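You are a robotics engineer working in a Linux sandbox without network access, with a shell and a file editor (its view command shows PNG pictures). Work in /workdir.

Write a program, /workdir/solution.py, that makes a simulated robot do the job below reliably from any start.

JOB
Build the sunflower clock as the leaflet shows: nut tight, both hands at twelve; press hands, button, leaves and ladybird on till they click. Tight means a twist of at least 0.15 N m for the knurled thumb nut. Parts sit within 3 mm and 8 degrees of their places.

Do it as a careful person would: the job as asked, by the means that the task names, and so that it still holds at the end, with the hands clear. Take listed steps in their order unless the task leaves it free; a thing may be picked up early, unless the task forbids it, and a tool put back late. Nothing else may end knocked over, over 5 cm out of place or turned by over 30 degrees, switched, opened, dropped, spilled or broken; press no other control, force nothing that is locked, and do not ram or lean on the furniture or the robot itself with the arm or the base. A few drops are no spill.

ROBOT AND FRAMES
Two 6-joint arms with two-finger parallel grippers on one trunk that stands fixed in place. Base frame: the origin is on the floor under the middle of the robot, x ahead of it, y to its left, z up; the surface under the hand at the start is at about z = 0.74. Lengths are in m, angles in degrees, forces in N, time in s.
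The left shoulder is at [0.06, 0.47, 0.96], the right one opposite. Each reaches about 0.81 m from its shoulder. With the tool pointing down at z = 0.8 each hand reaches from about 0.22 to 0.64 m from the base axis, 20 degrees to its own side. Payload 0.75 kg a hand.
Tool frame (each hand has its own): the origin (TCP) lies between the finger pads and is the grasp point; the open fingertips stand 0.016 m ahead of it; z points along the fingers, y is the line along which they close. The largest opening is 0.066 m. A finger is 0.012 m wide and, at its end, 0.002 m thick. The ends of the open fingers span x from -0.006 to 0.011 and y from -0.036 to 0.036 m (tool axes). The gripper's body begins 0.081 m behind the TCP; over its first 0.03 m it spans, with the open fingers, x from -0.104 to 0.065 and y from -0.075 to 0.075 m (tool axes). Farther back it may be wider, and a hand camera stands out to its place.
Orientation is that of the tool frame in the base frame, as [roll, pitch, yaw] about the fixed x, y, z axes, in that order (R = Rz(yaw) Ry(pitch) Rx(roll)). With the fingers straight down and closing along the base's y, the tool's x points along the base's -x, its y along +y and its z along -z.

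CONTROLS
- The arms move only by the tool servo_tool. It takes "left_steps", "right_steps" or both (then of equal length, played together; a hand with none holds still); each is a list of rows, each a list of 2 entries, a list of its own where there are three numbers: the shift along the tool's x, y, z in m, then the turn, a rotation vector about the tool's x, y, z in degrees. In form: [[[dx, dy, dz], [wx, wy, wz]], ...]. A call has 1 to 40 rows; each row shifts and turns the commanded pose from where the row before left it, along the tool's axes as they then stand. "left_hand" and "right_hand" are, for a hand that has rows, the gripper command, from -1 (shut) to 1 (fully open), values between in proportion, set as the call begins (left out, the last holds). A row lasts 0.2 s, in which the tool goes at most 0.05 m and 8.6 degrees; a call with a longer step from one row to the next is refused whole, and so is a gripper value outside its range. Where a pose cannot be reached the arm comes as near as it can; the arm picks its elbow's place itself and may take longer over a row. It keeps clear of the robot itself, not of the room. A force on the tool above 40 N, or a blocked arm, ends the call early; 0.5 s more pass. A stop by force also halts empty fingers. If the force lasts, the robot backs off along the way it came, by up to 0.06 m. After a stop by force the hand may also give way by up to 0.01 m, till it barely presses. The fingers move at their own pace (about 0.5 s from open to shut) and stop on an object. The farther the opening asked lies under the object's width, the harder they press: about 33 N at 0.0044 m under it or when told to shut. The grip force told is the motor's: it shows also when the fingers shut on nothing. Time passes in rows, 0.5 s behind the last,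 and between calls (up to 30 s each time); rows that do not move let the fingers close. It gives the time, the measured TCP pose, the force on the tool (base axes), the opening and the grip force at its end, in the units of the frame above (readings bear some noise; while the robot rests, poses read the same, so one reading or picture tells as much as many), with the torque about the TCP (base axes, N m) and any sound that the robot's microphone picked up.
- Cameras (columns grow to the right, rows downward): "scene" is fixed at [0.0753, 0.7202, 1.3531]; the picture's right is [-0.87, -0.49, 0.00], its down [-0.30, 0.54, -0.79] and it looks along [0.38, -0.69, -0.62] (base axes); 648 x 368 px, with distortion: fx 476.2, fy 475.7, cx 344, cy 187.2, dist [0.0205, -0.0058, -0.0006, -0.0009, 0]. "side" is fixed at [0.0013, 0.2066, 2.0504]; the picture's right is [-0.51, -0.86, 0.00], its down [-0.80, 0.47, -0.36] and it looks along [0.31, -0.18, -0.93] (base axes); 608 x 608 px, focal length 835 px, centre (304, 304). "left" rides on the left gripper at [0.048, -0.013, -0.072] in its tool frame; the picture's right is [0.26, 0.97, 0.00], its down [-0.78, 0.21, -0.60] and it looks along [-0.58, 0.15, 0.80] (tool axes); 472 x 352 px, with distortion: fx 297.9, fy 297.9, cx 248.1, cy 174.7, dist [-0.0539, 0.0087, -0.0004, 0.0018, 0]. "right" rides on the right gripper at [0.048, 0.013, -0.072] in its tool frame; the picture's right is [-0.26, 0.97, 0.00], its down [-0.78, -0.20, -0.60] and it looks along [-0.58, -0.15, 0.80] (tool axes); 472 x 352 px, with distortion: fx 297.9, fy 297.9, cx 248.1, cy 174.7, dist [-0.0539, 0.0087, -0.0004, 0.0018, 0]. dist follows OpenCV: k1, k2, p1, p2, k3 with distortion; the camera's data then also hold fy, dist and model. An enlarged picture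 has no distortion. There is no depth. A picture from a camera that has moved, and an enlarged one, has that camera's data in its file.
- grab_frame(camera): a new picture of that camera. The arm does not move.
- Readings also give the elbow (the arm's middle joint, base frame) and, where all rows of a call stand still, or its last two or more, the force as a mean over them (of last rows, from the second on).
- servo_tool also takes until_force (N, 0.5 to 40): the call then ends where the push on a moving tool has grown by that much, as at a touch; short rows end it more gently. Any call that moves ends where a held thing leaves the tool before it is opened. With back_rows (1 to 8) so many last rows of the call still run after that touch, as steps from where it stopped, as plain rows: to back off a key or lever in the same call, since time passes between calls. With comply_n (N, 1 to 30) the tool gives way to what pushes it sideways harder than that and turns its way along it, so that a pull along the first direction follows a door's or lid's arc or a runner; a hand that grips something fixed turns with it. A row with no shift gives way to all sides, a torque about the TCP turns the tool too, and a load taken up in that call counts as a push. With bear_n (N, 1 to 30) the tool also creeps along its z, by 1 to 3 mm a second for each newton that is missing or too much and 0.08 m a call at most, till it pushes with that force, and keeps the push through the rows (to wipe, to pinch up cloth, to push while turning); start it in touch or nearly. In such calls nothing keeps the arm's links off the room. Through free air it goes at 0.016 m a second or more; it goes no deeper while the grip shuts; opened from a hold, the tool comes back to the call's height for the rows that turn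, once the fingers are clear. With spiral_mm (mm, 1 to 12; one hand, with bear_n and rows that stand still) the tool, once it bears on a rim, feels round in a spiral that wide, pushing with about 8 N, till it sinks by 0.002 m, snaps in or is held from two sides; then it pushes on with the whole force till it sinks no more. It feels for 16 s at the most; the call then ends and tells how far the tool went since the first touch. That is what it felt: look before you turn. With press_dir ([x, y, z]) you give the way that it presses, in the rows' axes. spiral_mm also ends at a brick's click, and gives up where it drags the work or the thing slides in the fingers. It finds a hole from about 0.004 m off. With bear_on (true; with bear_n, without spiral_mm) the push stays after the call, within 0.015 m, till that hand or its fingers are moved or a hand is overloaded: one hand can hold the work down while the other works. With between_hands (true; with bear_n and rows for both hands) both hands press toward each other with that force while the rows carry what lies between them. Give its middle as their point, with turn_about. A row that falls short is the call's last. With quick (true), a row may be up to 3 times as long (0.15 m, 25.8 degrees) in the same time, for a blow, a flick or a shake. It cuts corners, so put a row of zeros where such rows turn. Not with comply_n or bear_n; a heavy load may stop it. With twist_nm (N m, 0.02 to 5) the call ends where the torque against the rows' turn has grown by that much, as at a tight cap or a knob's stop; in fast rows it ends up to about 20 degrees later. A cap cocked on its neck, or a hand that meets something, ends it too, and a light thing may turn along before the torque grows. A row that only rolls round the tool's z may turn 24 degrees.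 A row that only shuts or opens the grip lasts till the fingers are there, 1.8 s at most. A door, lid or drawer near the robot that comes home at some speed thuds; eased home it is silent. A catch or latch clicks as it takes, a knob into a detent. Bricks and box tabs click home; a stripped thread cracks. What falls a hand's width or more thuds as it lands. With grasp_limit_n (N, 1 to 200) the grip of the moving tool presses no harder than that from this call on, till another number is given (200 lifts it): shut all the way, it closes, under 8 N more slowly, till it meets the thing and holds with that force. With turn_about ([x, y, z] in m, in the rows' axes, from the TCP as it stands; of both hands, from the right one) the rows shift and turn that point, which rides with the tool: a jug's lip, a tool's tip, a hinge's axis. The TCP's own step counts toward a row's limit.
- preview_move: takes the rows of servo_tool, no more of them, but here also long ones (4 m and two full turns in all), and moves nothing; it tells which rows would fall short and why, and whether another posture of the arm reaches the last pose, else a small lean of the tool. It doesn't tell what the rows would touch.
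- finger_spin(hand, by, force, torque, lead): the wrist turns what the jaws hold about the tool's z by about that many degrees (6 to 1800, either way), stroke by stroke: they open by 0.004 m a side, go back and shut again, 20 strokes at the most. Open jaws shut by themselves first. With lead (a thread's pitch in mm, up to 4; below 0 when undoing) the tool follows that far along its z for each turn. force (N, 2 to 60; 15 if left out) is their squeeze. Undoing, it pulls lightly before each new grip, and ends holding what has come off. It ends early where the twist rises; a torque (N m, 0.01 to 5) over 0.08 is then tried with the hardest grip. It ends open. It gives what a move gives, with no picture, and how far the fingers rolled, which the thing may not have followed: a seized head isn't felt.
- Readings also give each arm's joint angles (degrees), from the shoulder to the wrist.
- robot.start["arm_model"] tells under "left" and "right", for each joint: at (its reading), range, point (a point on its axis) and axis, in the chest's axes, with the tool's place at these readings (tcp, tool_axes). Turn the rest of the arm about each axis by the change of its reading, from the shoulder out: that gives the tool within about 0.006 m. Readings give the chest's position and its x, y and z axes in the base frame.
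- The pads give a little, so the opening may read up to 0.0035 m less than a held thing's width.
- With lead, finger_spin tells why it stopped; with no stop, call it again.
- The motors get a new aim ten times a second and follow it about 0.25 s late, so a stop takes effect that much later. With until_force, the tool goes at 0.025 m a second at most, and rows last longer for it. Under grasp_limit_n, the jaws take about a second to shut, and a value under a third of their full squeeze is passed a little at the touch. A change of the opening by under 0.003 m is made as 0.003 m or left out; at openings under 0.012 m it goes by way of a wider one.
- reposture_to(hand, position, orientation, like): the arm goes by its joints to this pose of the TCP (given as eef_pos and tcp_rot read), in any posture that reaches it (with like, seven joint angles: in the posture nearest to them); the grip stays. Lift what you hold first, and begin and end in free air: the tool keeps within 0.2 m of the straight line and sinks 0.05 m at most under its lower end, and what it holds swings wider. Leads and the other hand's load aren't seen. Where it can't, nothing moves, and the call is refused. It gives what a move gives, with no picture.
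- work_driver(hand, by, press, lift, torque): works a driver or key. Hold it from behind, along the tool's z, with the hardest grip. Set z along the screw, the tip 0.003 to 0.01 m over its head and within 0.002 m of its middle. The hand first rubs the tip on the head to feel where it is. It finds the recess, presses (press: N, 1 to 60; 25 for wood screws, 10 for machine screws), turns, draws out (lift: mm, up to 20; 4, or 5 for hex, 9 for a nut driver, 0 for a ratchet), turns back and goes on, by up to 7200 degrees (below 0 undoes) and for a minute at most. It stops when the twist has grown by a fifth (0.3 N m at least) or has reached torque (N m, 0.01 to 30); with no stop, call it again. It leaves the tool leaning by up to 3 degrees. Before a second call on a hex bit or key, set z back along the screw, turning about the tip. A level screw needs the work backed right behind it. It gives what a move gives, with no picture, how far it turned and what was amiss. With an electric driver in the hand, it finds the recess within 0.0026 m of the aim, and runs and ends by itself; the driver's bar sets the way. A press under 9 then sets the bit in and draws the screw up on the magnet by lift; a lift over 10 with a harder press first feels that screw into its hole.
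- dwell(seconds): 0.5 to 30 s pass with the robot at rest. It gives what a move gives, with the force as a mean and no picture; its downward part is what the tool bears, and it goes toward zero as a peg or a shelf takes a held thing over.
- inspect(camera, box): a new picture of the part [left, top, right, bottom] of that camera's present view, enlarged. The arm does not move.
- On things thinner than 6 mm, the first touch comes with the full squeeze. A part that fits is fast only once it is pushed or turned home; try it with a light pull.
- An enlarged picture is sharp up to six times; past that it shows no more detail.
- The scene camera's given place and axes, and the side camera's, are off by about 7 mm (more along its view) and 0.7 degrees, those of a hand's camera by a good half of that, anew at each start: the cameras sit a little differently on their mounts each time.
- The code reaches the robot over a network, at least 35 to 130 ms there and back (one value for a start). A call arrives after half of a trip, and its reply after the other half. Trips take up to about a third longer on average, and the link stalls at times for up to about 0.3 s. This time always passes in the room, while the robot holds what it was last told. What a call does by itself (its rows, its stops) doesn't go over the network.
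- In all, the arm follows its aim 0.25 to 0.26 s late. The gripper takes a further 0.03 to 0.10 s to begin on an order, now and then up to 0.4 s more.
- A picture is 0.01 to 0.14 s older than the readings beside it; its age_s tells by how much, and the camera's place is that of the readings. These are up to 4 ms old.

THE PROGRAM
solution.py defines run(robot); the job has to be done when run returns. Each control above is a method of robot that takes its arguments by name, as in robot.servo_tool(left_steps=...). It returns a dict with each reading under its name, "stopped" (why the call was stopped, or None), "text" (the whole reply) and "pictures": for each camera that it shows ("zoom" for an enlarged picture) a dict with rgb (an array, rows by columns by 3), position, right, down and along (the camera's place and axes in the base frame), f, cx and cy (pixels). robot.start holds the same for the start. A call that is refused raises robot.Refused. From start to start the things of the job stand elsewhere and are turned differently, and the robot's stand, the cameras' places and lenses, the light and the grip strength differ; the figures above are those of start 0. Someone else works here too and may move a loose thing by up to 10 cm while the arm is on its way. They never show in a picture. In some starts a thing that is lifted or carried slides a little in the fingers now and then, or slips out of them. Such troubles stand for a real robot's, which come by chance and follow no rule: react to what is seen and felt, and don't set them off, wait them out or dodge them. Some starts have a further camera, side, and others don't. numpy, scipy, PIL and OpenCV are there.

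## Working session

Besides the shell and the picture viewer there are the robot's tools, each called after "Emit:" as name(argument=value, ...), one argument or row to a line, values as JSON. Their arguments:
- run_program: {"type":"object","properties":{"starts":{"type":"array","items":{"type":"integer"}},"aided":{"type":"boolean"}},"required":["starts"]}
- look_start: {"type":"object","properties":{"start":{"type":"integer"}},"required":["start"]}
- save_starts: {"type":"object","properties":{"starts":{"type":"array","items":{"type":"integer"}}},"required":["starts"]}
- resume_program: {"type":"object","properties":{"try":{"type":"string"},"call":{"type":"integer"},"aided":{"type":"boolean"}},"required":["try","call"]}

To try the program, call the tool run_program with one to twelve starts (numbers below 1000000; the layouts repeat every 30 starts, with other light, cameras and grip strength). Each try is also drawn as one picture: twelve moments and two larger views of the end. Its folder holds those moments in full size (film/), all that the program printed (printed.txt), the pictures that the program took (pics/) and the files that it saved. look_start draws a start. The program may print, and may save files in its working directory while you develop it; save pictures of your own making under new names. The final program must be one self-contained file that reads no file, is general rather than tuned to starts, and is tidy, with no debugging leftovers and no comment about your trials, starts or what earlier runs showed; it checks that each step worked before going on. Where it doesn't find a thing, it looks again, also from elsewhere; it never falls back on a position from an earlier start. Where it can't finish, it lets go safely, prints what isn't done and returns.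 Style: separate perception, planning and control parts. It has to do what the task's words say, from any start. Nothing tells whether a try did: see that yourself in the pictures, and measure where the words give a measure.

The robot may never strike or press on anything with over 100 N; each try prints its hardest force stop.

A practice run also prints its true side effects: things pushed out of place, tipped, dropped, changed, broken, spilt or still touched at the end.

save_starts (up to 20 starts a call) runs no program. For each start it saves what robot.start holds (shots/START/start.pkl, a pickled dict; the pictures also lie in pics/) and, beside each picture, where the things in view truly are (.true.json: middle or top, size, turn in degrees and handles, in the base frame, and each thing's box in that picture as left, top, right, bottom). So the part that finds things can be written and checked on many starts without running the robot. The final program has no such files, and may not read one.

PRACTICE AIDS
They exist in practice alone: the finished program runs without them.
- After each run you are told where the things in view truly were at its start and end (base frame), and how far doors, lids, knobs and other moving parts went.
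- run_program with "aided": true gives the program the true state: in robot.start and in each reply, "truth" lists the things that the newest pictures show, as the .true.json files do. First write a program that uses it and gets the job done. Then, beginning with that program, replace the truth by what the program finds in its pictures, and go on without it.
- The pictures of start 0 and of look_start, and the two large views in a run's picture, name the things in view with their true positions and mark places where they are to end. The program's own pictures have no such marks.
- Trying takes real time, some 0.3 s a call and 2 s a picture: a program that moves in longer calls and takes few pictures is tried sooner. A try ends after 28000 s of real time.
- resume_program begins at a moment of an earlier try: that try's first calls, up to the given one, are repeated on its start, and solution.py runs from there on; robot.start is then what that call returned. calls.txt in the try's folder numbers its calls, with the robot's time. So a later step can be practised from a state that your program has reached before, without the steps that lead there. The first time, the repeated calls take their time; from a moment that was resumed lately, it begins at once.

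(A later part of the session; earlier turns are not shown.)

```bash
cd /workdir; cat src/30_kin.py src/35_plan.py
```

```text
# =============================================================================
# Planning: the arm's kinematics
# =============================================================================

class Kinematics:
    """One arm's six joints, from the model that the robot gives."""
    WEIGHTS = np.repeat([1.0, 0.15], 3)
    LEAST_BEND = 18 * DEG

    def __init__(self, model, chest):
        real = self.real = [k for k, axis in enumerate(model['axis']) if any(axis)]
        self.zero = np.radians(model['at'])[real]
        self.limits = np.radians(model['range'])[real].T
        self.points = apply(chest, np.array(model['point'])[real])
        self.axes = unit(np.array(model['axis'])[real]) @ chest[:3, :3].T
        self.tool = chest @ pose_of(model['tcp'], nearest_rotation(np.array(model['tool_axes']).T))
        self.shoulder, elbow, wrist = self.points[[1, 2, 4]]
        links = np.array([elbow - self.shoulder, wrist - elbow, self.tool[:3, 3] - wrist])
        self.lengths = norm(links)
        self.bearing = bearing_of(wrist - self.shoulder)
        self.slopes = np.arctan2(links[:, 2], links @ heading(self.bearing))
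        self.limits[0, 2] = self.zero[2] + self.slopes[1] - self.slopes[0] + self.LEAST_BEND

    def forward(self, joints):
        """The tool's pose and its Jacobian in base axes."""
        pose, points, axes = np.eye(4), [], []
        for point, axis, angle in zip(self.points, self.axes, joints - self.zero):
            points.append(apply(pose, point))
            axes.append(pose[:3, :3] @ axis)
            rotation = turn(axis * angle)
            pose = pose @ pose_of(point - rotation @ point, rotation)
        pose, axes = pose @ self.tool, np.array(axes)
        return pose, np.vstack([np.cross(axes, pose[:3, 3] - points).T, axes.T])

    def pose(self, joints):
        return self.forward(joints)[0]

    def correction(self, joints, target, damping=1e-4, movable=True):
        """A step of the joints toward the target that stays small where the wrist is stretched, and the error."""
        pose, jacobian = self.forward(joints)
        error = self.WEIGHTS * np.r_[target[:3, 3] - pose[:3, 3], turn_vector(target[:3, :3] @ pose[:3, :3].T)]
        jacobian = self.WEIGHTS[:, None] * jacobian * movable
        return np.linalg.solve(jacobian.T @ jacobian + damping * np.eye(6), jacobian.T @ error), norm(error)

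    def solve(self, target, joints, limits=(-np.inf, np.inf)):
        """The joints near the given ones, and within the limits, that come closest to the target."""
        joints = np.clip(joints, *limits)
        for _ in range(15):
            step, miss = self.correction(joints, target)
            if miss < 0.02 * MM:
                break
            blocked = np.where(step > 0, joints >= limits[1], joints <= limits[0])
            if blocked.any():
                step, _ = self.correction(joints, target, movable=~blocked)
            joints = np.clip(joints + step * min(1, 0.5 / max(np.abs(step).max(), 1e-9)), *limits)
        return joints

    def rough_posture(self, target):
        """The joints, with the elbow up and the forearm unrolled, that put the wrist where the target needs it."""
        away = target[:3, 3] - self.lengths[2] * target[:3, 2] - self.shoulder
        bearing, rise = bearing_of(away), np.arctan2(away[2], np.hypot(*away[:2]))
        bend = np.arccos(min(norm(away) / self.lengths[:2].sum(), 1))
        slopes = [rise + bend, rise - bend, np.arctan2(target[2, 2], target[:3, 2] @ heading(bearing))]
        joints = self.zero.copy()
        joints[0] += np.sign(self.axes[0, 2]) * wrap(bearing - self.bearing)
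        joints[[1, 2, 4]] -= np.diff(np.r_[0, slopes - self.slopes])
        roll = yaw_of(target @ HANGING) - yaw_of(self.tool @ HANGING) - bearing + self.bearing
        joints[3], joints[5] = 0, wrap(joints[5] + np.sign(self.axes[5, 2]) * roll)
        return joints

    def leeway(self, joints):
        """How far the joints stay from their limits, as an angle at the shoulder."""
        return (np.minimum(joints - self.limits[0], self.limits[1] - joints) * [1, 1, 0.5, 1, 1, 0.5]).min()


# =============================================================================
# Planning: grips, places and ways
# =============================================================================

@dataclass
class Move:
    """One arm takes a part and sets it down at the goal, a pose on the table or on the stalk."""
    cost: float
    arm: object
    pinch: Pinch
    hold: np.ndarray        # the tool's pose in the part's frame
    goal: np.ndarray = None


def hold_of(pinch, tilt):
    """The tool's pose in the part's frame; a tilt leans the camera's side down, which lengthens the reach."""
    over = flat_pose(*np.array([pinch.x, pinch.y, pinch.z]) * MM, pinch.bearing * DEG)
    lean = pose_of(np.sin(tilt * DEG) * np.array([-4, 0, 5]) * MM, turn((0, tilt * DEG, 0)))
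    return over @ lean @ HANGING @ pose_of(-FINGERTIPS)


def opening_for(pinch):
    return (pinch.width + (11 if pinch.width > 45 else 18)) * MM


def footprint(kind, pose):
    return apply(pose, kind.rim)


def clock_footprint(pose):
    """The table that the finished clock covers."""
    return np.vstack([footprint(STALK, pose)] + [footprint(kind, pose @ kind.seat_pose()) for kind in (RING, LEAVES)])


def room_map(point_sets):
    """For each cell of the table, how far it is from the nearest of the points."""
    free = np.ones(MAP_SHAPE, np.uint8)
    for points in point_sets:
        free[cells_of(points)] = 0
    return cv2.distanceTransform(free, cv2.DIST_L2, 5) * CELL


def shortfall(value, wanted, step):
    return (np.maximum(wanted - value, 0) / step) ** 2


def cheapest(moves):
    return min((move for move in moves if np.isfinite(move.cost)), key=lambda move: move.cost, default=None)


class Planner:
    """Chooses where the clock is built, which hand takes a part and how, and where parts wait.

    It only uses the table within the outline of where the kit lay at first, and takes a leaning card to stand
    right behind that.
    """
    FINGERS = {side: (finger_shape(side), finger_root(side)) for side in (-1, 1)}
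    EASY_REACH = 0.54
    STRANGER_HEIGHTS = (0.02, 0.04, 0.06)
    CLOCK_MARGIN = 20 * MM

    def __init__(self, scene):
        self.scene, self.arms = scene, scene.arms
        points = np.vstack([footprint(part.kind, part.pose)[:, :2] for part in scene.parts.values()])
        self.area = ConvexHull(points).equations
        ys = np.arange(-0.45, 0.6, 0.015)
        far = self.area[self.area[:, 0] > 0.7]
        xs = (-(np.outer(ys, far[:, 1]) + far[:, 2]) / far[:, 0]).min(1).clip(0.55, points[:, 0].max()) + 0.025
        self.card = np.vstack([np.c_[xs + 0.5 * h, ys, np.full(len(ys), TABLE_Z + h)] for h in np.arange(0, 0.27, 0.02)])
        self.site = None

    # -- what a pose costs ------------------------------------------------------------------------------------------

    def obstacles(self, without=None):
        strangers = self.scene.strangers
        columns = [np.c_[strangers, np.full(len(strangers), TABLE_Z + h)] for h in self.STRANGER_HEIGHTS]
        parts = [footprint(part.kind, part.pose) for part in self.scene.parts.values() if part is not without]
        return np.vstack([self.card, *columns, *parts])

    def clearance(self, pose, opening, obstacles):
        """How far the hand at that pose stays from the obstacles, and its body from the table."""
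        points = apply(inverse(pose), obstacles[norm(obstacles - pose[:3, 3]) < 0.2])
        gaps = [apply(pose, block.corners)[:, 2] - TABLE_Z + 5 * MM for block in (PALM, CAMERA_HOUSING)]
        gaps += [block.distance(points) for block in (PALM, CAMERA_HOUSING)]
        for side, blocks in self.FINGERS.items():
            gaps += [block.distance(points - [0, side * opening / 2, 0]) for block in blocks]
        return np.concatenate(gaps).min()

    @staticmethod
    def strain(arm, pose):
        """Grows as the arm nears the end of its reach or has to roll its forearm."""
        joints = arm.kinematics.rough_posture(pose) - arm.offsets * [0, 1, 1, 0, 0, 0]
        leeway = arm.kinematics.leeway(joints)
        sideways = abs(pose[:3, 2] @ heading(bearing_of(pose[:3, 3] - arm.kinematics.shoulder) + np.pi / 2))
        roll = np.arctan2(sideways, abs(np.sin(joints[4])) + 0.1)
        if leeway < -1 * DEG or roll > 55 * DEG:
            return np.inf
        return shortfall(leeway, 15 * DEG, 6 * DEG) + shortfall(leeway, 5 * DEG, 2 * DEG) + (roll / (40 * DEG)) ** 2

    def cost(self, arm, pose, opening, obstacles):
        strain = self.strain(arm, pose)
        if np.isinf(strain):
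            return strain
        clearance = self.clearance(pose, opening, obstacles)
        return strain + shortfall(clearance, 14 * MM, 8 * MM) + shortfall(clearance, 3 * MM, 2 * MM)

    def grips(self, part, tilts):
        """The ways to take the part, the best first."""
        obstacles, moves = self.obstacles(part), []
        for arm, pinch, tilt in itertools.product(self.arms, part.kind.pinches, tilts):
            hold = hold_of(pinch, tilt)
            cost = self.cost(arm, part.pose @ hold, opening_for(pinch), obstacles) + (tilt / 25) ** 2 + pinch.cost
            if np.isfinite(cost):
                moves.append(Move(cost, arm, pinch, hold))
        return sorted(moves, key=lambda move: move.cost)

    def transfer(self, part, goals, tilts):
        """The best way to bring the part to one of the goals with a single grip."""
        obstacles, grips, moves = self.obstacles(part), self.grips(part, tilts), []
        for arm in self.arms:
            for grip in [grip for grip in grips if grip.arm is arm][:1 if part.kind.period == 0 else None]:
                moves += [replace(grip, goal=goal, cost=grip.cost + self.cost(
                    arm, goal @ grip.hold, grip.pinch.width * MM + 6 * MM, obstacles)) for goal in goals]
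        return cheapest(moves)

    def mounting(self, part):
        """The best way to take the part and put it on the stalk."""
        seat = self.scene.parts[STALK].pose @ part.kind.seat_pose()
        goals = [seat @ flat_pose(0, 0, 0, angle * DEG) for angle in range(0, 360, part.kind.period or 15)]
        return self.transfer(part, goals, (0, 12, 22) if part.kind in (RING, DIAL) else (0,))

    # -- places on the table ----------------------------------------------------------------------------------------

    def overhang(self, points):
        return (points[..., :2] @ self.area[:, :2].T + self.area[:, 2]).max((-1, -2))

    def in_the_way(self, points, margin, without):
        room = room_map([points])
        return [part for part in self.scene.parts.values() if part not in without and part.frame.parent is None
                and look_up(room, footprint(part.kind, part.pose)).min() < margin]

    def choose_site(self):
        """Where the stalk is to lie: both hands reach straight down on its shaft, its stem points to the leaves' side."""
        stalk = self.scene.parts[STALK]
        side = 1 if LEAVES not in self.scene.parts else np.sign(self.scene.parts[LEAVES].pose[1, 3])
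        rooms = {part: room_map([footprint(part.kind, part.pose)])
                 for part in self.scene.parts.values() if part is not stalk}
        strangers = room_map([self.scene.strangers])

        def cost(pose):
            reach = max(norm((pose[:3, 3] - arm.kinematics.shoulder)[:2]) for arm in self.arms)
            stem = side * wrap(yaw_of(pose) - np.pi / 2)
            covered = clock_footprint(pose)
            moved = sum(1 + (part.radius / 0.05) ** 2 for part, room in rooms.items()
                        if look_up(room, covered).min() < self.CLOCK_MARGIN)
            return (shortfall(-reach, -0.525, 0.02) + (wrap(stem - 110 * DEG) / (40 * DEG)) ** 4 + moved
                    + shortfall(-self.overhang(footprint(STALK, pose)), -5 * MM, 7 * MM)
                    + shortfall(look_up(strangers, covered).min(), 0.03, 5 * MM) + (pose is not stalk.pose))

        sites = [flat_pose(x, y, TABLE_Z, side * stem * DEG + np.pi / 2) for x in np.arange(0.27, 0.395, 0.01)
                 for y in np.arange(-0.05, 0.055, 0.01) for stem in range(70, 151, 10)]
        self.site = min([stalk.pose, *sites], key=cost)

    def builders(self, kind):
        """The arms that reach the part's place on the clock."""
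        seat = (self.site @ kind.seat_pose())[:3, 3] if kind.seat else self.site[:3, 3]
        reaches = {arm: norm((seat - arm.kinematics.shoulder)[:2]) for arm in self.arms}
        return [arm for arm in self.arms if reaches[arm] < max(min(reaches.values()), 0.57) + MM]

    def parking(self, part, reserved=(), may_displace=False):
        """The best way to set the part down at a free place, from which it can be built in or is nearer to that."""
        kind, others = part.kind, [other for other in self.scene.parts.values() if other is not part]
        small = [other for other in others if may_displace and other.radius < 0.04 and other.frame.parent is None]
        kept = [footprint(other.kind, other.pose) for other in others if other not in small]
        kept += [self.scene.strangers, *reserved] + ([clock_footprint(self.site)] if kind is not STALK else [])
        room = room_map(kept)
        small_rooms = [room_map([footprint(other.kind, other.pose)]) for other in small]
        places = np.array([(x, y, TABLE_Z) for x in np.arange(0.2, 0.65, 0.012) for y in np.arange(-0.35, 0.5, 0.012)])
        places = places[self.overhang(places[:, None]) < 0]
        outline = kind.rim[::max(1, len(kind.rim) // 150)]
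        pinches = np.array([(pinch.x, pinch.y, 0) for pinch in kind.pinches]) * MM
        wanted = 0.012 if part.radius > 0.05 else 0.028
        grips, obstacles, moves = self.grips(part, (0, 15, 25, 33, 40, 46, 52)), self.obstacles(part), []
        for arm in self.arms:
            shoulder = arm.kinematics.shoulder
            for grip in [grip for grip in grips if grip.arm is arm][:5]:
                for spin in (0,) if kind.period == 0 else (0, -25, 25):
                    yaws = (yaw_of(part.pose) + spin * DEG + np.arctan2(*(places - shoulder).T[1::-1])
                            - bearing_of(part.pose[:3, 3] - shoulder))
                    turns = Rotation.from_rotvec(np.outer(yaws, UP)).as_matrix()
                    points, fingertips, wrists = (places[:, None] + np.einsum('nij,kj->nki', turns, local) for local in (
                        outline, pinches, [grip.hold[:3, 3] - arm.kinematics.lengths[2] * grip.hold[:3, 2]]))
                    reach = np.min([norm((fingertips - builder.kinematics.shoulder)[..., :2]).min(1)
                                    for builder in self.builders(kind)], axis=0)
                    gap = look_up(room, points).min(1)
                    costs = (np.maximum(reach - self.EASY_REACH, 0) / 0.01 + shortfall(gap, wanted, 8 * MM)
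                             + np.where(gap < 6 * MM, np.inf, 0) + shortfall(-self.overhang(points), 0, 6 * MM)
                             + sum(2.0 * (look_up(other, points).min(1) < wanted) for other in small_rooms)
                             + norm(places - part.pose[:3, 3]) / 0.1)
                    stretch = norm(wrists[:, 0] - shoulder)
                    ranks = costs + shortfall(-stretch, -0.55, 0.015) + shortfall(stretch, 0.3, 0.03)
                    for best in np.argsort(ranks)[:4]:
                        goal = pose_of(places[best], turns[best])
                        cost = self.cost(arm, goal @ grip.hold, opening_for(grip.pinch), obstacles)
                        moves.append(replace(grip, goal=goal, cost=grip.cost + costs[best] + cost))
        return cheapest(moves)

    # -- ways -------------------------------------------------------------------------------------------------------

    def way(self, arm, goal, load=None):
        """Joint angles that go up, across and down to the goal, as low as is clear of everything."""
        obstacles = self.obstacles(load)
        carried = load and Block(apply(load.frame.local, load.hull) / MM)
        low_points = np.vstack([FINGERTIPS[None]] + ([carried.corners] if load else []))

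        def raised(pose, height):
            return shifted(pose, UP * max(0, TABLE_Z + height - apply(pose, low_points)[:, 2].min()))

        def clearance(joints):
            pose = arm.true_pose(joints)
            gap = self.clearance(pose, arm.gap, obstacles)
            return min(gap, carried.distance(apply(inverse(pose), obstacles)).min()) if load else gap

        options = []
        for height, timing in itertools.product((0.045, 0.075, 0.135) if load else (0.135,), (1, 0.35, 3)):
            rise, above = arm.line(raised(arm.pose, height)), raised(goal, height)
            first, last = rise[-1], arm.joints_for(above)
            across = []
            for share in np.linspace(0, 1, int(np.abs((last - first) / [1, 1, 2, 3, 3, 3]).max() / (4 * DEG)) + 2)[1:]:
                joints = first + (last - first) * np.r_[[share] * 5, share ** timing]
                pose = arm.true_pose(joints)
                level = (1 - share) * arm.true_pose(first)[2, 3] + share * above[2, 3]
                across.append(arm.joints_for(shifted(pose, UP * (level - pose[2, 3])), joints))
            gap = min(clearance(joints) for joints in across)
            options.append((min(gap, 15 * MM), -len(options), rise + across + arm.line(goal, across[-1])))
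            if gap >= 15 * MM:
                break
        return max(options)[2]

    @staticmethod
    def lookout(arm, target, distance=0.29, dip=20 * DEG, tilt=20 * DEG):
        """A pose on the shoulder's side of the target from which the camera sees it between the open fingers."""
        toward = heading(bearing_of(arm.kinematics.shoulder - target))
        rotation = turn(UP * bearing_of(toward)) @ turn((0, tilt, 0)) @ HANGING[:3, :3]
        camera = target + distance * (np.cos(dip) * toward + np.sin(dip) * UP)
        return pose_of(camera - rotation[:, 0] * arm.camera.local[0, 3] - rotation[:, 2] * arm.camera.local[2, 3], rotation)

    @staticmethod
    def viewpoint(arm, x, y, z, tilt=-10 * DEG):
        """A pose that faces ahead, with y counted toward the arm's own side."""
        return pose_of((x, y * np.sign(arm.kinematics.shoulder[1]), z), turn(UP * np.pi) @ turn((0, tilt, 0)) @ HANGING[:3, :3])
```

```bash
cd /workdir; cat src/40_arm.py src/50_job.py
```

```text
# =============================================================================
# Control: one arm with its hand and camera
# =============================================================================

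def camera_pose(picture):
    return pose_of(picture['position'], nearest_rotation(np.c_[picture['right'], picture['down'], picture['along']]))


class Arm:
    """Moves one hand to true poses.

    The readings are off from the truth, and the joints stay behind their command. The first error is learned from
    the fits that move the frame `tool`, the second from the moves themselves, for each joint and direction.
    """
    PLAY = np.radians([0.12, 0.6, 0.25, 0.12, 0.2, 0.2])
    SPARE = np.radians([[1], [-1]])
    ROW_SHIFT, ROW_TURN, ROWS = 0.04, 7.5 * DEG, 40

    def __init__(self, robot, side):
        start = robot.start
        self.robot, self.side = robot, side
        chest = pose_of(start['chest position'], nearest_rotation(np.array(start['chest axes']).T))
        self.kinematics = Kinematics(start['arm_model'][side], chest)
        lens = start['pictures'][side]
        self.focal, self.centre = lens['f'], np.array([lens['cx'], lens['cy']])
        self.picture_size = np.array(lens['rgb'].shape[1::-1])
        self.joints = self.kinematics.zero
        self.offsets, self.remainder = np.zeros(6), np.eye(4)
        self.tool = Frame(self.kinematics.tool)
        self.told_camera = inverse(self.read_pose(start)) @ camera_pose(lens)
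        self.camera = Frame(self.told_camera, self.tool)
        self.fingers = {s: Body([finger_shape(s), finger_root(s)], Frame(np.eye(4), self.tool)) for s in (-1, 1)}
        self.palm = Body([PALM], self.tool)
        self.note(start)
        self.command = self.joints
        self.ways, self.lead = np.zeros(6), np.zeros(6)

    # -- readings ---------------------------------------------------------------------------------------------------

    def read_pose(self, reply):
        angles = reply[f'{self.side}_tcp_rot']
        return pose_of(reply[f'{self.side}_eef_pos'], Rotation.from_euler('xyz', angles, degrees=True).as_matrix())

    def note(self, reply):
        self.reply = reply
        self.gap = reply[f'{self.side}_finger_gap']
        for side, finger in self.fingers.items():
            finger.frame.local = flat_pose(0, side * self.gap / 2)
        self.note_pose(self.read_pose(reply), np.radians(reply[f'{self.side}_joint angles'])[self.kinematics.real])

    def note_pose(self, read_pose, near):
        self.learn()
        self.joints = self.kinematics.solve(read_pose, near)
        self.tool.local = self.true_pose(self.joints)

    def learn(self):
        """Takes what the fits have changed in the tool's pose into the joints' offsets."""
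        step, _ = self.kinematics.correction(self.joints + self.offsets, self.tool.local, damping=2e-3)
        self.offsets = self.offsets + step
        self.remainder = inverse(self.kinematics.pose(self.joints + self.offsets)) @ self.tool.local

    def true_pose(self, joints):
        return self.kinematics.pose(joints + self.offsets) @ self.remainder

    def joints_for(self, pose, near=None):
        """The joint readings at which the tool truly has that pose, or comes nearest to it."""
        self.learn()
        pose = pose @ inverse(self.remainder)
        near = self.kinematics.rough_posture(pose) if near is None else near + self.offsets
        return self.kinematics.solve(pose, near, self.kinematics.limits + self.offsets + self.SPARE) - self.offsets

    @property
    def pose(self):
        return self.tool.local

    def picture(self, points=None):
        """A picture that is enlarged to the given points."""
        full = self.picture_size
        corner, size = np.zeros(2), full
        if points is not None:
            local = apply(inverse(self.camera.world()), points)
            pixels = self.centre + self.focal * local[:, :2] / np.maximum(local[:, 2:], 0.01)
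            low, high = np.clip([pixels.min(0), pixels.max(0)], 0, full)
            size = full * np.clip(((high - low) / full).max(), 1 / 6, 1)
            corner = np.clip((low + high - size) / 2, 0, full - size)
        box = [int(round(value)) for value in (*corner, *(corner + size))]
        picture = self.robot.inspect(camera=self.side, box=box)['pictures']['zoom']
        self.note_pose(camera_pose(picture) @ inverse(self.told_camera), self.joints)
        return View(picture, self.camera)

    # -- moves ------------------------------------------------------------------------------------------------------

    def rows(self, commands, pace=1.0):
        """The rows that take the command through these joint angles."""
        rows, pose = [], self.kinematics.pose(self.command)
        for command in commands:
            step = step_between(pose, self.kinematics.pose(command))
            count = max(norm(step[:3]) / self.ROW_SHIFT, norm(step[3:]) / self.ROW_TURN,
                        np.abs(command - self.command).max() / self.ROW_TURN) / pace
            for joints in np.linspace(self.command, command, int(count) + 2)[1:]:
                step = step_between(pose, self.kinematics.pose(joints))
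                rows.append([step[:3].tolist(), np.degrees(step[3:]).tolist()])
                pose = nudge(pose, step)
            self.command = command
        return rows

    def play(self, rows, **options):
        """Plays the rows; returns whether they all ran."""
        for first in range(0, len(rows), self.ROWS):
            self.note(self.robot.servo_tool(**{f'{self.side}_steps': rows[first:first + self.ROWS]}, **options))
            if self.reply['stopped']:
                self.command = self.joints
                return False
        return True

    def follow(self, path, pace=1.0, free=True, **options):
        """Goes through these joint angles. In free air, what the joints fall short by is made up for next time."""
        commands, before = [], self.joints
        for joints in path:
            self.ways = np.where(np.abs(joints - before) > 0.06 * DEG, np.sign(joints - before), self.ways)
            commands.append(joints + self.lead + self.ways * self.PLAY)
            before = joints
        ran = self.play(self.rows(commands, pace), **options)
        if ran and free:
            self.lead += 0.6 * np.clip(path[-1] - self.joints, -2 * DEG, 2 * DEG)
        return ran

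    def line(self, pose, start=None):
        """The joint angles along the straight way to the pose."""
        self.learn()
        path = [self.joints if start is None else start]
        origin = self.true_pose(path[0])
        step = step_between(origin, pose)
        for share in np.linspace(0, 1, int(norm(step[:3]) / 0.03) + 2)[1:]:
            path.append(self.joints_for(nudge(origin, step * share), path[-1]))
        return path[1:]

    def glide(self, pose, pace=1.0, free=True, **options):
        return self.follow(self.line(pose), pace, free, **options)

    def set_gap(self, gap, **options):
        hand = float(np.clip(2 * gap / FULL_OPENING - 1, -1, 1))
        self.play([[[0, 0, 0], [0, 0, 0]]] * 2, **{f'{self.side}_hand': hand}, **options)


# =============================================================================
# Control: the job
# =============================================================================

class Setback(Exception):
    """A step has not worked; the text says how."""


class Job:
    REST = (0.30, 0.50, 1.05)
    VIEWPOINTS = ([(0.38, 0.12), (0.22, 0.10), (0.22, 0.30), (0.40, 0.28)],
                  [(0.30, 0.20), (0.42, 0.05), (0.30, 0.02), (0.20, 0.02), (0.30, 0.38)])

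    def __init__(self, robot):
        self.robot = robot
        self.arms = [Arm(robot, side) for side in ('left', 'right')]
        self.scene = Scene(self.arms)
        self.planner = None

    def other(self, arm):
        return self.arms[arm is self.arms[0]]

    @property
    def stalk(self):
        return self.scene.parts[STALK]

    # -- looking ------------------------------------------------------------------------------------------------------

    def calibrate(self, arm):
        for gap, slack in ((FULL_OPENING, 4), (25 * MM, 1), (FULL_OPENING, None)):
            arm.set_gap(gap)
            if slack:
                self.scene.calibrate(arm, slack)

    def survey(self):
        views = []
        for arm in self.arms:
            self.calibrate(arm)
        self.arms[1].glide(Planner.viewpoint(self.arms[1], *self.REST))
        for viewpoints in self.VIEWPOINTS:
            for arm in self.arms:
                for x, y in viewpoints:
                    arm.glide(Planner.viewpoint(arm, x, y, 1.03))
                    views.append(self.scene.spot(arm, sorted(KIT, key=lambda kind: -len(kind.skin) * kind.skin[:, :2].std())))
                arm.glide(Planner.viewpoint(arm, *self.REST))
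            if all(kind in self.scene.parts and self.scene.parts[kind].certainty > 0.7 for kind in KIT):
                break
        self.scene.map_strangers(views)
        self.planner = Planner(self.scene)

    # -- moving -------------------------------------------------------------------------------------------------------

    def travel(self, arm, goal, load=None):
        arm.follow(self.planner.way(arm, goal, load))

    def rest(self, arm):
        goal = Planner.viewpoint(arm, *self.REST)
        if norm(arm.pose[:3, 3] - goal[:3, 3]) > 0.05:
            self.travel(arm, goal)

    def pick(self, part, move):
        arm = move.arm
        self.rest(self.other(arm))
        self.travel(arm, shifted(part.pose @ move.hold, 0.07 * UP))
        arm.set_gap(opening_for(move.pinch))
        if not self.scene.sight(arm, part, 15 * MM):
            raise Setback('not seen')
        for height, doubt in ((22 * MM, 4 * MM), (4 * MM, 3 * MM)):
            arm.glide(shifted(part.pose @ move.hold, height * UP))
            self.scene.sight(arm, part, doubt)
        for _ in range(4):
            arm.glide(part.pose @ move.hold, 0.05)
            self.scene.sight(arm, part, 2 * MM)
            error = apply(inverse(part.pose @ move.hold) @ arm.pose, FINGERTIPS) - FINGERTIPS
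            note('grip error', error / MM)
            if norm(error / [1.2, 1.5, 1.2]) < MM:
                break
        arm.set_gap(0, grasp_limit_n=14 if part.kind in (RING, DIAL, DISC) else 200)
        note('gap', arm.gap / MM, move.pinch.width)
        self.scene.sight(arm, part, 3 * MM)
        part.frame.attach(arm.tool)
        note('hold', step_between(inverse(move.hold), part.frame.local) / U)
        arm.glide(shifted(arm.pose, 0.03 * UP))
        self.scene.sight_held(arm, part, 2 * MM)
        note('hold', step_between(inverse(move.hold), part.frame.local) / U)

    def put(self, part, move):
        arm = move.arm
        self.travel(arm, shifted(move.goal @ inverse(part.frame.local), 0.02 * UP), part)
        self.scene.sight_held(arm, part, 2 * MM)
        note('hold', step_between(inverse(move.hold), part.frame.local) / U)
        arm.glide(shifted(move.goal @ inverse(part.frame.local), -0.004 * UP), free=False)
        arm.set_gap(opening_for(move.pinch))
        part.frame.attach(None)
        part.frame.local = flat_pose(*part.pose[:2, 3], TABLE_Z, yaw_of(part.pose))
        arm.glide(shifted(arm.pose, 0.05 * UP))
        self.scene.sight(arm, part, 6 * MM)
        note('put', step_between(move.goal, part.pose) / U)

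    def shift(self, part, move):
        self.pick(part, move)
        self.put(part, move)

    def relay(self, part):
        planner = self.planner
        move = planner.parking(part, may_displace=part.radius > 0.05)
        covered = footprint(part.kind, move.goal)
        for blocker in planner.in_the_way(covered, 8 * MM, [part]):
            self.shift(blocker, planner.parking(blocker, [covered]))
        self.shift(part, move)

    def place_stalk(self):
        planner, stalk = self.planner, self.stalk
        planner.choose_site()
        stays = planner.site is stalk.pose
        for blocker in planner.in_the_way(clock_footprint(planner.site), planner.CLOCK_MARGIN, [stalk]):
            self.relay(blocker)
        for _ in range(0 if stays else 3):
            move = planner.transfer(stalk, [planner.site], (0, 15, 25, 33))
            if move and move.cost < 14:
                self.shift(stalk, move)
                break
            self.relay(stalk)
        planner.site = stalk.pose

    def offset(self, part, seat):
        """Where the part is from its seat, which is given on the stalk."""
        return step_between(self.stalk.pose @ seat, part.pose)

    def hover(self, arm, part, seat, height):
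        """The tool's pose that has the part over its seat, at that height on the stalk."""
        return self.stalk.pose @ shifted(seat, (height - seat[2, 3]) * UP) @ inverse(part.frame.local)

    def look(self, arm, part, seat):
        seen = self.scene.watch(arm, self.other(arm), part, loose(0.3, 0.5))
        offset = self.offset(part, seat)
        note('offset', seen, offset / U, 'height', (offset[2] + seat[2, 3]) / MM, 'stalk', self.stalk.pose[:3, 3] / MM, tilt_of(self.stalk.pose) / DEG)
        return offset

    def mount(self, part, move):
        arm, observer, kind = move.arm, self.other(move.arm), part.kind
        seat = inverse(self.stalk.pose) @ move.goal
        self.pick(part, move)
        self.travel(arm, self.hover(arm, part, seat, (kind.gates[0][0] + 18) * MM), part)
        self.scene.sight_held(arm, part, 2 * MM)
        self.scene.sight_clock(arm, 12 * MM)
        observer.set_gap(FULL_OPENING)
        self.travel(observer, Planner.lookout(observer, (self.stalk.pose @ seat)[:3, 3] + 0.015 * UP))
        self.scene.sight_clock(observer, 15 * MM)
        self.look(arm, part, seat)
        for gate, tolerance in kind.gates:
            for attempt in range(9):
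                arm.glide(self.hover(arm, part, seat, (gate + max(2.0, 6 - 2 * attempt)) * MM), 0.1)
                offset = self.look(arm, part, seat)
                if attempt > 0 and norm(offset[:2]) < tolerance * MM:
                    break
            arm.glide(self.hover(arm, part, seat, (gate - 3) * MM), 0.1, free=False)
            self.look(arm, part, seat)
        checkpoint(self, 'gate_' + kind.name.split()[0])
        self.finish(arm, part, seat, move)

    def finish(self, arm, part, seat, move):
        kind = part.kind
        if kind is not NUT:
            arm.glide(self.hover(arm, part, seat, seat[2, 3] + 2 * MM), free=False)
            self.look(arm, part, seat)
            arm.glide(self.hover(arm, part, seat, seat[2, 3] - 2 * MM), free=False)
            self.look(arm, part, seat)
        if kind.clicks:
            arm.play([[[0, 0, 0], [0, 0, 0]]] * 15, bear_n=20)
            arm.command = arm.joints
            self.look(arm, part, seat)
        arm.set_gap(move.pinch.width * MM + 8 * MM)
        part.frame.attach(self.stalk.frame)
        arm.glide(shifted(arm.pose, 0.03 * UP))
        self.scene.watch(arm, self.other(arm), part, loose(2, 2))
        note('placed', self.offset(part, seat) / U)
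        compare(self, [kind, STALK])

    def build_in(self, part):
        for attempt in range(4):
            move = self.planner.mounting(part)
            if move and move.cost < 7 + 2 * attempt:
                break
            self.relay(part)
        self.mount(part, move)

    def run(self):
        self.survey()
        self.place_stalk()


def run(robot):
    Job(robot).run()
```

```bash
cd /workdir; cat dev/hook.py dev/x1.py dev/build.sh dev/show.sh dev/nw.py dev/ov.py tmp/m1.py
```

```text
# ---- development hook ----
import os, pickle, time, sys, traceback
np.set_printoptions(precision=2, suppress=True, linewidth=220)
class Dev:
    calls = 0; truth = {}; log = None; images = 0; job = None; overlays = True; shots = None
def note(*words):
    print(f'[{Dev.calls}]', *[f'{w:.2f}' if isinstance(w, float) else w for w in words], file=Dev.log, flush=True)
class Spy:
    def __init__(self, robot):
        self.robot = robot; self.start = robot.start; self.Refused = robot.Refused; self.absorb(robot.start)
    def absorb(self, r):
        for t in r.get('truth') or []: Dev.truth[t['name']] = dict(t, call=Dev.calls)
    def __getattr__(self, name):
        def call(**kw):
            Dev.calls += 1
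            r = getattr(self.robot, name)(**kw); self.absorb(r)
            if name == 'inspect' and Dev.shots is not None:
                Dev.shots.append(dict(r['pictures']['zoom'], rgb=cv2.imencode('.png', r['pictures']['zoom']['rgb'])[1]))
            if name not in ('inspect', 'grab_frame'):
                side = kw.get('hand') or ('left' if 'left_steps' in kw else 'right')
                opts = {k: (round(v, 2) if isinstance(v, float) else v) for k, v in kw.items() if 'steps' not in k}
                extra = [l for l in r['text'].split('\n') if not l.startswith(('left_', 'right_', 'clock', 'chest', 'left joints', 'right joints'))]
                note('  .', name[:6], side[0], len(kw.get(side + '_steps', [])), opts or '', 't', r.get('clock'), 'F', r.get(side + '_contact_force'),
                     r.get(side + '_mean force', ''), 'M', r.get(side + '_moment'), 'gap', r.get(side + '_finger_gap') * 1e3, 'STOP ' + r['stopped'] if r['stopped'] else '', ' | '.join(extra))
            return r
        return call
def _overlay(fit, label):
    ims = []
    for view in fit.views:
        im = draw(view, fit.outlines, 1, f'{Dev.calls} {label} ' + ' '.join(f'{fit.agreement(b, view):.2f}' for b in fit.tracked))
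        ims.append(im)
    Dev.images += 1
    if Dev.overlays: cv2.imwrite(f'ov/{Dev.calls:04d}_{Dev.images:04d}_{label}.jpg', np.hstack(ims), [1, 88])
_refine = Fit.refine
def _spy_refine(self, reaches=(10, 6, 3, 2)):
    _refine(self, reaches)
    if reaches[-1] <= 2:
        names = '+'.join(b.kind.name.split()[0] if hasattr(b, 'kind') else 'f' for b in self.tracked[:2])
        _overlay(self, sys._getframe(1).f_code.co_name + '_' + names)
    return self
Fit.refine = _spy_refine
def _traced(cls, name):
    f = getattr(cls, name)
    def g(self, *a, **k):
        words = [x.kind.name if isinstance(x, Part) else x.name if isinstance(x, Kind) else x.side if isinstance(x, Arm) else
                 f'{x.arm.side} tilt {np.arccos(-x.hold[2, 2]) / DEG:.0f} cost {x.cost:.1f}' if isinstance(x, Move) else '' for x in a]
        note('>>', name, *words)
        try: return f(self, *a, **k)
        except Setback as e:
            note('!! setback', name, e); raise
    setattr(cls, name, g)
_follow = Arm.follow; MOVES = []
def _spy_follow(self, path, pace=1.0, free=True, **o):
    b, c = self.joints.copy(), self.command.copy(); ran = _follow(self, path, pace, free, **o)
    MOVES.append(dict(call=Dev.calls, side=self.side, before=b, c0=c, path=np.array(path), command=self.command.copy(), after=self.joints.copy(), free=free, ran=ran, pace=pace, ways=self.ways.copy(), offsets=self.offsets.copy()))
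    return ran
Arm.follow = _spy_follow
def compare(job, kinds=None):
    for name, t in Dev.truth.items():
        if name in KINDS and (kinds is None or KINDS[name] in kinds):
            p = job.scene.parts.get(KINDS[name])
            if p is None: note('   missing', name); continue
            d = step_between(truth_pose(t), p.pose) / U; per = p.kind.period
            note('   ', name, f'cert {p.certainty:.2f}', (p.pose[:3, 3] - truth_pose(t)[:3, 3]) / MM, f'{wrap(d[5], per) if per else 0:.1f}', 'at', t['call'], t['centre'], t['foot_top_z'], 'tilt', t['tilt'])
import io
def dumps(thing):
    solids = {id(k.solids): i for i, k in enumerate(KIT)}
    class P(pickle.Pickler):
        def persistent_id(self, o):
            if isinstance(o, Kind): return ('kind', KIT.index(o))
            if isinstance(o, list) and id(o) in solids: return ('solids', solids[id(o)])
            if isinstance(o, Spy) or type(o).__name__ == 'Replay': return ('robot', 0)
            if isinstance(o, dict) and 'clock' in o and 'text' in o: return ('reply', repr({k: v for k, v in o.items() if k in ('stopped', 'text')}))
            if isinstance(o, type) and globals().get(o.__name__) is o and o.__module__ == Job.__module__: return ('class', o.__name__)
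        def reducer_override(self, o):
            if type(o).__module__ == Job.__module__ and not isinstance(o, type) and not callable(o): return (object.__new__, (type(o),), o.__dict__)
            return NotImplemented
    f = io.BytesIO(); P(f).dump(thing); return f.getvalue()
def loads(data, robot):
    class Q(pickle.Unpickler):
        def persistent_load(self, k):
            return {'kind': lambda: KIT[k[1]], 'solids': lambda: KIT[k[1]].solids, 'robot': lambda: robot, 'reply': lambda: eval(k[1]), 'class': lambda: globals()[k[1]]}[k[0]]()
    return Q(io.BytesIO(data)).load()
def checkpoint(job, name):
    open(f'state_{Dev.calls:04d}_{name}.pkl', 'wb').write(dumps(job))
def restore(path, robot):
    Dev.calls = int(os.path.basename(path).split('_')[1])
    return loads(open(path, 'rb').read(), robot)
def _recorded(name):
    f = getattr(Scene, name)
    def g(self, *a, **k):
        if Dev.shots is not None: return f(self, *a, **k)
        state = dumps((self, a, k)); Dev.shots = []; first = Dev.calls + 1
        try: return f(self, *a, **k)
        finally:
            what = next((x.kind.name.split()[0] for x in a if isinstance(x, Part)), '')
            pickle.dump((name, state, Dev.shots, dict(Dev.truth)), open(f'rec/{first:04d}_{name}_{what}.pkl', 'wb')); Dev.shots = None
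    setattr(Scene, name, g)
def run(robot):
    os.makedirs('ov', exist_ok=True); os.makedirs('rec', exist_ok=True); Dev.log = open('log.txt', 'w'); t0 = time.time()
    for cls in [c for c in globals().values() if isinstance(c, type) and c.__name__ in ('Job', 'Handler', 'Fitter')]:
        for name in ('survey', 'pick', 'put', 'relay', 'place_stalk', 'mount', 'rest', 'build_in', 'tighten', 'press', 'refind', 'inspect_clock'):
            if name in cls.__dict__: _traced(cls, name)
    for name in ('sight', 'sight_clock', 'sight_held', 'spot', 'watch', 'calibrate', 'review'):
        if hasattr(Scene, name): _recorded(name)
    try: experiment(Spy(robot))
    except Exception:
        note(traceback.format_exc()); print(traceback.format_exc()[-150:])
    pickle.dump(MOVES, open('moves.pkl', 'wb'))
    print('calls', Dev.calls, 'real', round(time.time() - t0), 'cpu', round(time.process_time()))
def quick_survey(job):
    for arm in job.arms: job.calibrate(arm)
    job.robot.grab_frame(camera='scene')
    for n, t in Dev.truth.items():
        if n in KINDS: job.scene.parts[KINDS[n]] = Part(KINDS[n], truth_pose(t)); job.scene.parts[KINDS[n]].certainty = 1.0
    job.scene.strangers = np.vstack([circle(r, 16) + c for r, c in ((0.009, (0.282, 0.435)), (0.02, (0.332, 0.505)), (0.06, (0.482, 0.495)))])
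    for arm in job.arms: arm.glide(Planner.viewpoint(arm, *job.REST))
    job.planner = Planner(job.scene); note('parts', len(job.scene.parts))
_pick = Job.pick
def pick2(self, part, move):
    try: return _pick(self, part, move)
    except Setback:
        self.robot.grab_frame(camera='scene'); note('truth used')
        part.frame.local = truth_pose(next(t for n, t in Dev.truth.items() if KINDS.get(n) is part.kind)); return _pick(self, part, move)
Job.pick = pick2
def experiment(robot):
    job = Job(robot); quick_survey(job)
    job.place_stalk(); checkpoint(job,'stalk')
    for kind in STEPS[:4]:
        job.build_in(job.scene.parts[kind]); checkpoint(job,kind.name.split()[0])
#!/bin/bash
# usage: dev/build.sh [experiment.py]
cd /workdir
if [ -z "$1" ]; then cat src/*.py > solution.py; else cat src/*.py dev/common.py dev/hook.py "$1" > solution.py; fi
python3 -m py_compile solution.py && wc -l solution.py
#!/bin/bash
# usage: show.sh run from to [all]
awk -F'[][]' -v a=$2 -v b=$3 '$2>=a && $2<=b' /workdir/runs/$1/log.txt | if [ -z "$4" ]; then grep -v '  \. ' | grep -v '>> rest\|>> build_in\|>> mount'; else cat; fi | sed 's/ stalk \[.*//; s/  */ /g' | cut -c1-${W:-170}
import sys,json,pickle,glob; sys.path.insert(0,'/workdir/dev')
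from lg import *; from mont import montage
for f in sorted(glob.glob('/workdir/src/*.py')): exec(compile(open(f).read(),f,'exec'))
exec(open('/workdir/dev/common.py').read())
np.set_printoptions(precision=2,suppress=True,linewidth=200)
def layout(s):
    T={}
    for f in glob.glob(f'/workdir/shots/{s%30}/pics/*.true.json'):
        d=json.load(open(f))
        for t in (d if isinstance(d,list) else d.get('things',d)): T[t['name']]=t
    return T
def undist(c):
    K=np.array([[c['f'],0,c['cx']-0.5],[0,c.get('fy',c['f']),c['cy']-0.5],[0,0,1]]); K2=K.copy(); K2[1,1]=c['f']
    d=dict(c); d['rgb']=cv2.undistort(c['rgb'],K,np.array(c['dist']),None,K2); return d
class Fake:
    def __init__(s,n): s.start=pickle.load(open(f'/workdir/shots/{n}/start.pkl','rb'))
exec(open('/workdir/dev/hook.py').read())
import os
Dev.log=sys.stdout; OVS=[]
def _overlay(fit,label):
    OVS.append(np.hstack([draw(v,fit.outlines,1,f'{label} '+' '.join(f'{fit.agreement(b,v):.2f}' for b in fit.tracked)) for v in fit.views]))
class Replay:
    def __init__(s,shots): s.shots=[dict(p,rgb=cv2.imdecode(p['rgb'],1)) for p in shots]; s.k=0
    def inspect(s,**kw): s.k+=1; return {'pictures':{'zoom':s.shots[s.k-1]}}
def record(path):
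    name,state,shots,truth=pickle.load(open(path,'rb')); r=Replay(shots); scene,a,k=loads(state,r)
    return name,scene,a,k,r,truth
def replay(path):
    name,scene,a,k,r,truth=record(path); return getattr(scene,name)(*a,**k),scene,a
def recs(run,pat='*'): return sorted(glob.glob(f'/workdir/runs/{run}/rec/{pat}.pkl'))
import sys,glob,cv2,numpy as np; sys.path.insert(0,'/workdir/dev')
from mont import montage
ims=[]; run=None
for a in sys.argv[1:]:
    if '_' in a: run=a; continue
    lo,hi=(map(int,a.split('-')) if '-' in a else (int(a),int(a)))
    for f in sorted(glob.glob(f'/workdir/runs/{run}/ov/*.jpg')):
        if lo<=int(f.split('/')[-1][:4])<=hi:
            im=cv2.imread(f); ims+=[im[:,k:k+472] for k in range(0,im.shape[1],472)]
montage(ims,4 if len(ims)>3 else len(ims),'/workdir/tmp/a.png',None if len(ims)<=12 else 400); print(len(ims))
exec(open('/workdir/dev/nw.py').read())
for run in sys.argv[1:2]:
    M=pickle.load(open(f'/workdir/runs/{run}/moves.pkl','rb'))
    for m in M:
        if m['side']==sys.argv[2] and int(sys.argv[3])<=m['call']<=int(sys.argv[4]):
            f=lambda v:' '.join(f'{x:6.2f}' for x in np.degrees(v))
            print(f"{m['call']:3d}{'*' if not m['free'] else ' '} want",f(m['path'][-1]-m['before']),'| err',f(m['after']-m['path'][-1]),'| q-c',f(m['after']-m['command']))
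```

View /workdir/start0/pics/000_scene.png

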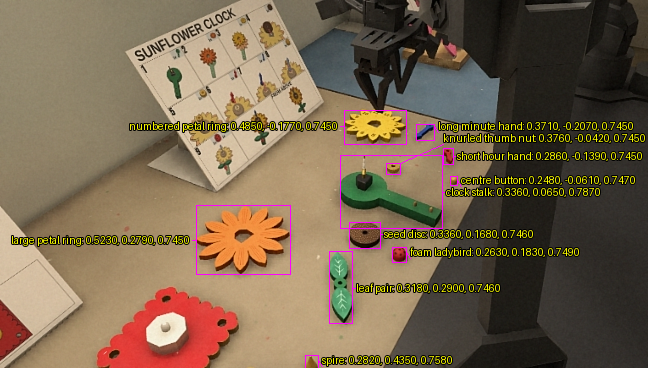

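```bash
cd /workdir; ls runs | tail -8; ls runs/015_start3 | head -40; W=260 dev/show.sh 015_start3 300 370 a; cat dev/common.py
```

```text
012_start8
013_start3
013_start8
014_start0
014_start8
015_start0
015_start3
015_start8
calls.txt
film
film.png
log.txt
moves.pkl
ov
pics
printed.txt
rec
solution.py
state_0089_stalk.pkl
state_0128_gate_large.pkl
state_0138_large.pkl
state_0188_gate_numbered.pkl
state_0198_numbered.pkl
state_0275_gate_seed.pkl
state_0285_seed.pkl
state_0361_gate_thumb.pkl
state_0365_thumb.pkl
[300] . servo_ r 3 t 275.80 F [4.7, 5.5, -2.2] M [0.07, -0.02, -0.01] gap 43.90 
[301] grip error [-0.76 1.79 1.94]
[302] . servo_ r 2 {'right_hand': -1.0, 'grasp_limit_n': 200} t 277.50 F [3.7, 4.8, 0.4] [3.22, 3.65, -1.35] M [-0.02, -0.01, 0.02] gap 25.80 
[302] gap 25.80 26
[303] hold [-0.01 -0.23 2.89 -1.78 -1.27 -0.41]
[304] . servo_ r 1 t 278.70 F [2.4, 1.5, -2.9] M [0.07, -0.12, 0.01] gap 25.80 
[305] hold [-0.03 -0.3 2.95 -2.64 -0.23 -0.11]
[306] . servo_ r 19 t 283.50 F [0.0, 1.2, 2.0] M [-0.07, 0.05, -0.01] gap 25.80 
[309] . servo_ l 2 {'left_hand': 1.0} t 285.10 F [1.3, 0.3, -0.4] [1.28, 0.17, 0.15] M [-0.03, -0.03, 0.0] gap 64.60 
[310] . servo_ l 20 t 289.70 F [0.8, -0.5, 2.3] M [0.05, 0.09, 0.0] gap 64.60 
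[313] offset True [-9.71 0.35 58.29 -1.38 0.44 -0.05] height 113.09
[314] . servo_ r 6 t 292.50 F [3.7, 7.9, -1.5] M [-0.07, 0.07, -0.03] gap 25.80 
[316] offset True [-1.24 1.16 41.06 0.01 0.19 0.24] height 95.86
[317] . servo_ r 2 t 294.20 F [3.4, 7.8, -1.8] M [0.07, 0.05, 0.01] gap 25.80 
[319] offset True [-0.17 0.21 41.63 0.21 0.07 0.19] height 96.43
[320] . servo_ r 5 t 296.50 F [0.4, 0.3, -0.7] M [0.02, -0.03, 0.04] gap 25.80 
[322] offset True [ 0.66 -1.37 37.67 0.35 -0.09 -0.4 ] height 92.47
[323] . servo_ r 2 t 298.10 F [-0.8, -1.5, 1.5] M [-0.1, 0.02, -0.02] gap 25.80 
[325] offset True [-0.27 -0.74 36.45 0.45 0.15 -0.28] height 91.25
[326] . servo_ r 2 t 299.80 F [-1.5, -3.4, 0.6] M [-0.09, 0.01, 0.0] gap 25.80 
[328] offset True [-1.17 -0.15 28.67 0.27 0.25 0.32] height 83.47
[329] . servo_ r 3 t 301.70 F [0.1, -1.7, -0.5] M [0.07, 0.04, 0.02] gap 25.80 
[331] offset True [ 0.69 -0.8 19.32 -0.06 -0.15 -0.09] height 74.12
[332] . servo_ r 2 t 303.40 F [0.1, 0.8, 1.3] M [-0.06, 0.03, 0.01] gap 25.80 
[334] offset True [ 0.59 -1.5 16.09 -0.69 0.11 -0.17] height 70.89
[335] . servo_ r 2 t 305.00 F [0.9, 1.8, 1.1] M [-0.1, 0.06, -0.03] gap 25.80 
[337] offset True [-0.17 -1.55 13.57 -0.47 0.04 -0.19] height 68.37
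[338] . servo_ r 1 t 306.40 F [1.7, 1.5, 1.4] M [-0.08, 0.11, -0.01] gap 25.80 
[340] offset True [-0.21 -0.69 9.46 -0.03 0.36 0.27] height 64.26
[341] . servo_ r 2 t 308.20 F [-1.3, -3.1, 0.7] M [0.15, -0.05, 0.01] gap 25.80 
[343] offset True [ 0.3 -1.08 9.17 -0.17 -0.14 0.02] height 63.97
[344] . servo_ r 4 t 310.20 F [0.4, 0.1, -2.8] M [0.03, -0.03, 0.02] gap 25.80 
[346] offset True [ 0.13 -1.14 9.51 -0.5 -0.27 0.44] height 64.31
[347] . servo_ r 2 t 311.90 F [2.9, 7.4, -1.2] M [-0.13, 0.0, -0.01] gap 25.80 
[349] offset True [-1.11 -0.29 9.58 -0.12 0.14 0.25] height 64.38
[350] . servo_ r 1 t 313.30 F [1.8, 6.4, -2.5] M [0.0, -0.01, 0.01] gap 25.80 
[352] offset True [ 0.38 -1.55 10.01 -0.23 0.05 0.41] height 64.81
[353] . servo_ r 2 t 314.90 F [-2.4, -4.8, -0.6] M [0.03, 0.07, 0.01] gap 25.80 
[355] offset True [ 0.05 -1.65 11.12 -0.32 -0.16 -0.05] height 65.92
[356] . servo_ r 1 t 316.40 F [-2.7, -4.5, 0.0] M [-0.11, 0.04, -0.02] gap 25.80 
[358] offset True [-0.31 -0.26 11.73 -0.16 -0.23 -0.03] height 66.53
[359] . servo_ r 3 t 318.20 F [1.4, 2.6, 1.9] M [-0.13, 0.04, 0.01] gap 25.80 
[361] offset True [-0.73 0.64 9.66 0.65 0.18 -0.23] height 64.46
[362] . servo_ r 2 {'right_hand': 0.03} t 319.90 F [1.4, 2.5, 0.6] [1.15, 2.41, 1.48] M [-0.12, 0.0, 0.02] gap 33.80 
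[363] . servo_ r 2 t 320.90 F [0.5, 0.2, -2.7] M [0.12, -0.09, -0.05] gap 33.80 
[365] placed [ 0.01 0.52 9.12 -0.27 0.78 -1.44]
[365] clock stalk cert 1.00 [ 2.1 1.83 -0. ] 1.3 at 365 [0.29, 0.058, 0.787] [0.74, 0.835] tilt 0
[365] knurled thumb nut cert 1.00 [2.4 2.37 2.92] 0.0 at 365 [0.297, 0.001, 0.806] [0.801, 0.811] tilt 0
KINDS={'clock stalk':STALK,'large petal ring':RING,'numbered petal ring':DIAL,'seed disc':DISC,'knurled thumb nut':NUT,'short hour hand':HOUR,'long minute hand':MINUTE,'centre button':BUTTON,'leaf pair':LEAVES,'foam ladybird':LADYBIRD}
OFF={STALK:57.3,HOUR:-16.0,MINUTE:-27.5}
U=np.repeat([MM,DEG],3)
def truth_pose(t):
    return flat_pose(*t['centre'][:2],t['foot_top_z'][0],t['yaw']*DEG)@flat_pose(0,OFF.get(KINDS[t['name']],0)*MM)
def draw(view,outlines,z=1,text=''):
    im=cv2.resize(view.rgb[...,::-1],None,fx=z,fy=z,interpolation=cv2.INTER_CUBIC)
    for o in outlines:
        if o.view is not view: continue
        px=o.projected()[0]; m=o.matches() if o.found is not None else np.zeros(len(px),bool)
        for p,k in zip(px,m): cv2.circle(im,tuple(np.int32(((p+0.5)*z-0.5)*8)),7,(0,255,0) if k else (255,0,255),-1,cv2.LINE_AA,3)
    if text: cv2.putText(im,text,(3,13),0,0.42,(0,0,0),3,cv2.LINE_AA); cv2.putText(im,text,(3,13),0,0.42,(255,255,255),1,cv2.LINE_AA)
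    return im
```

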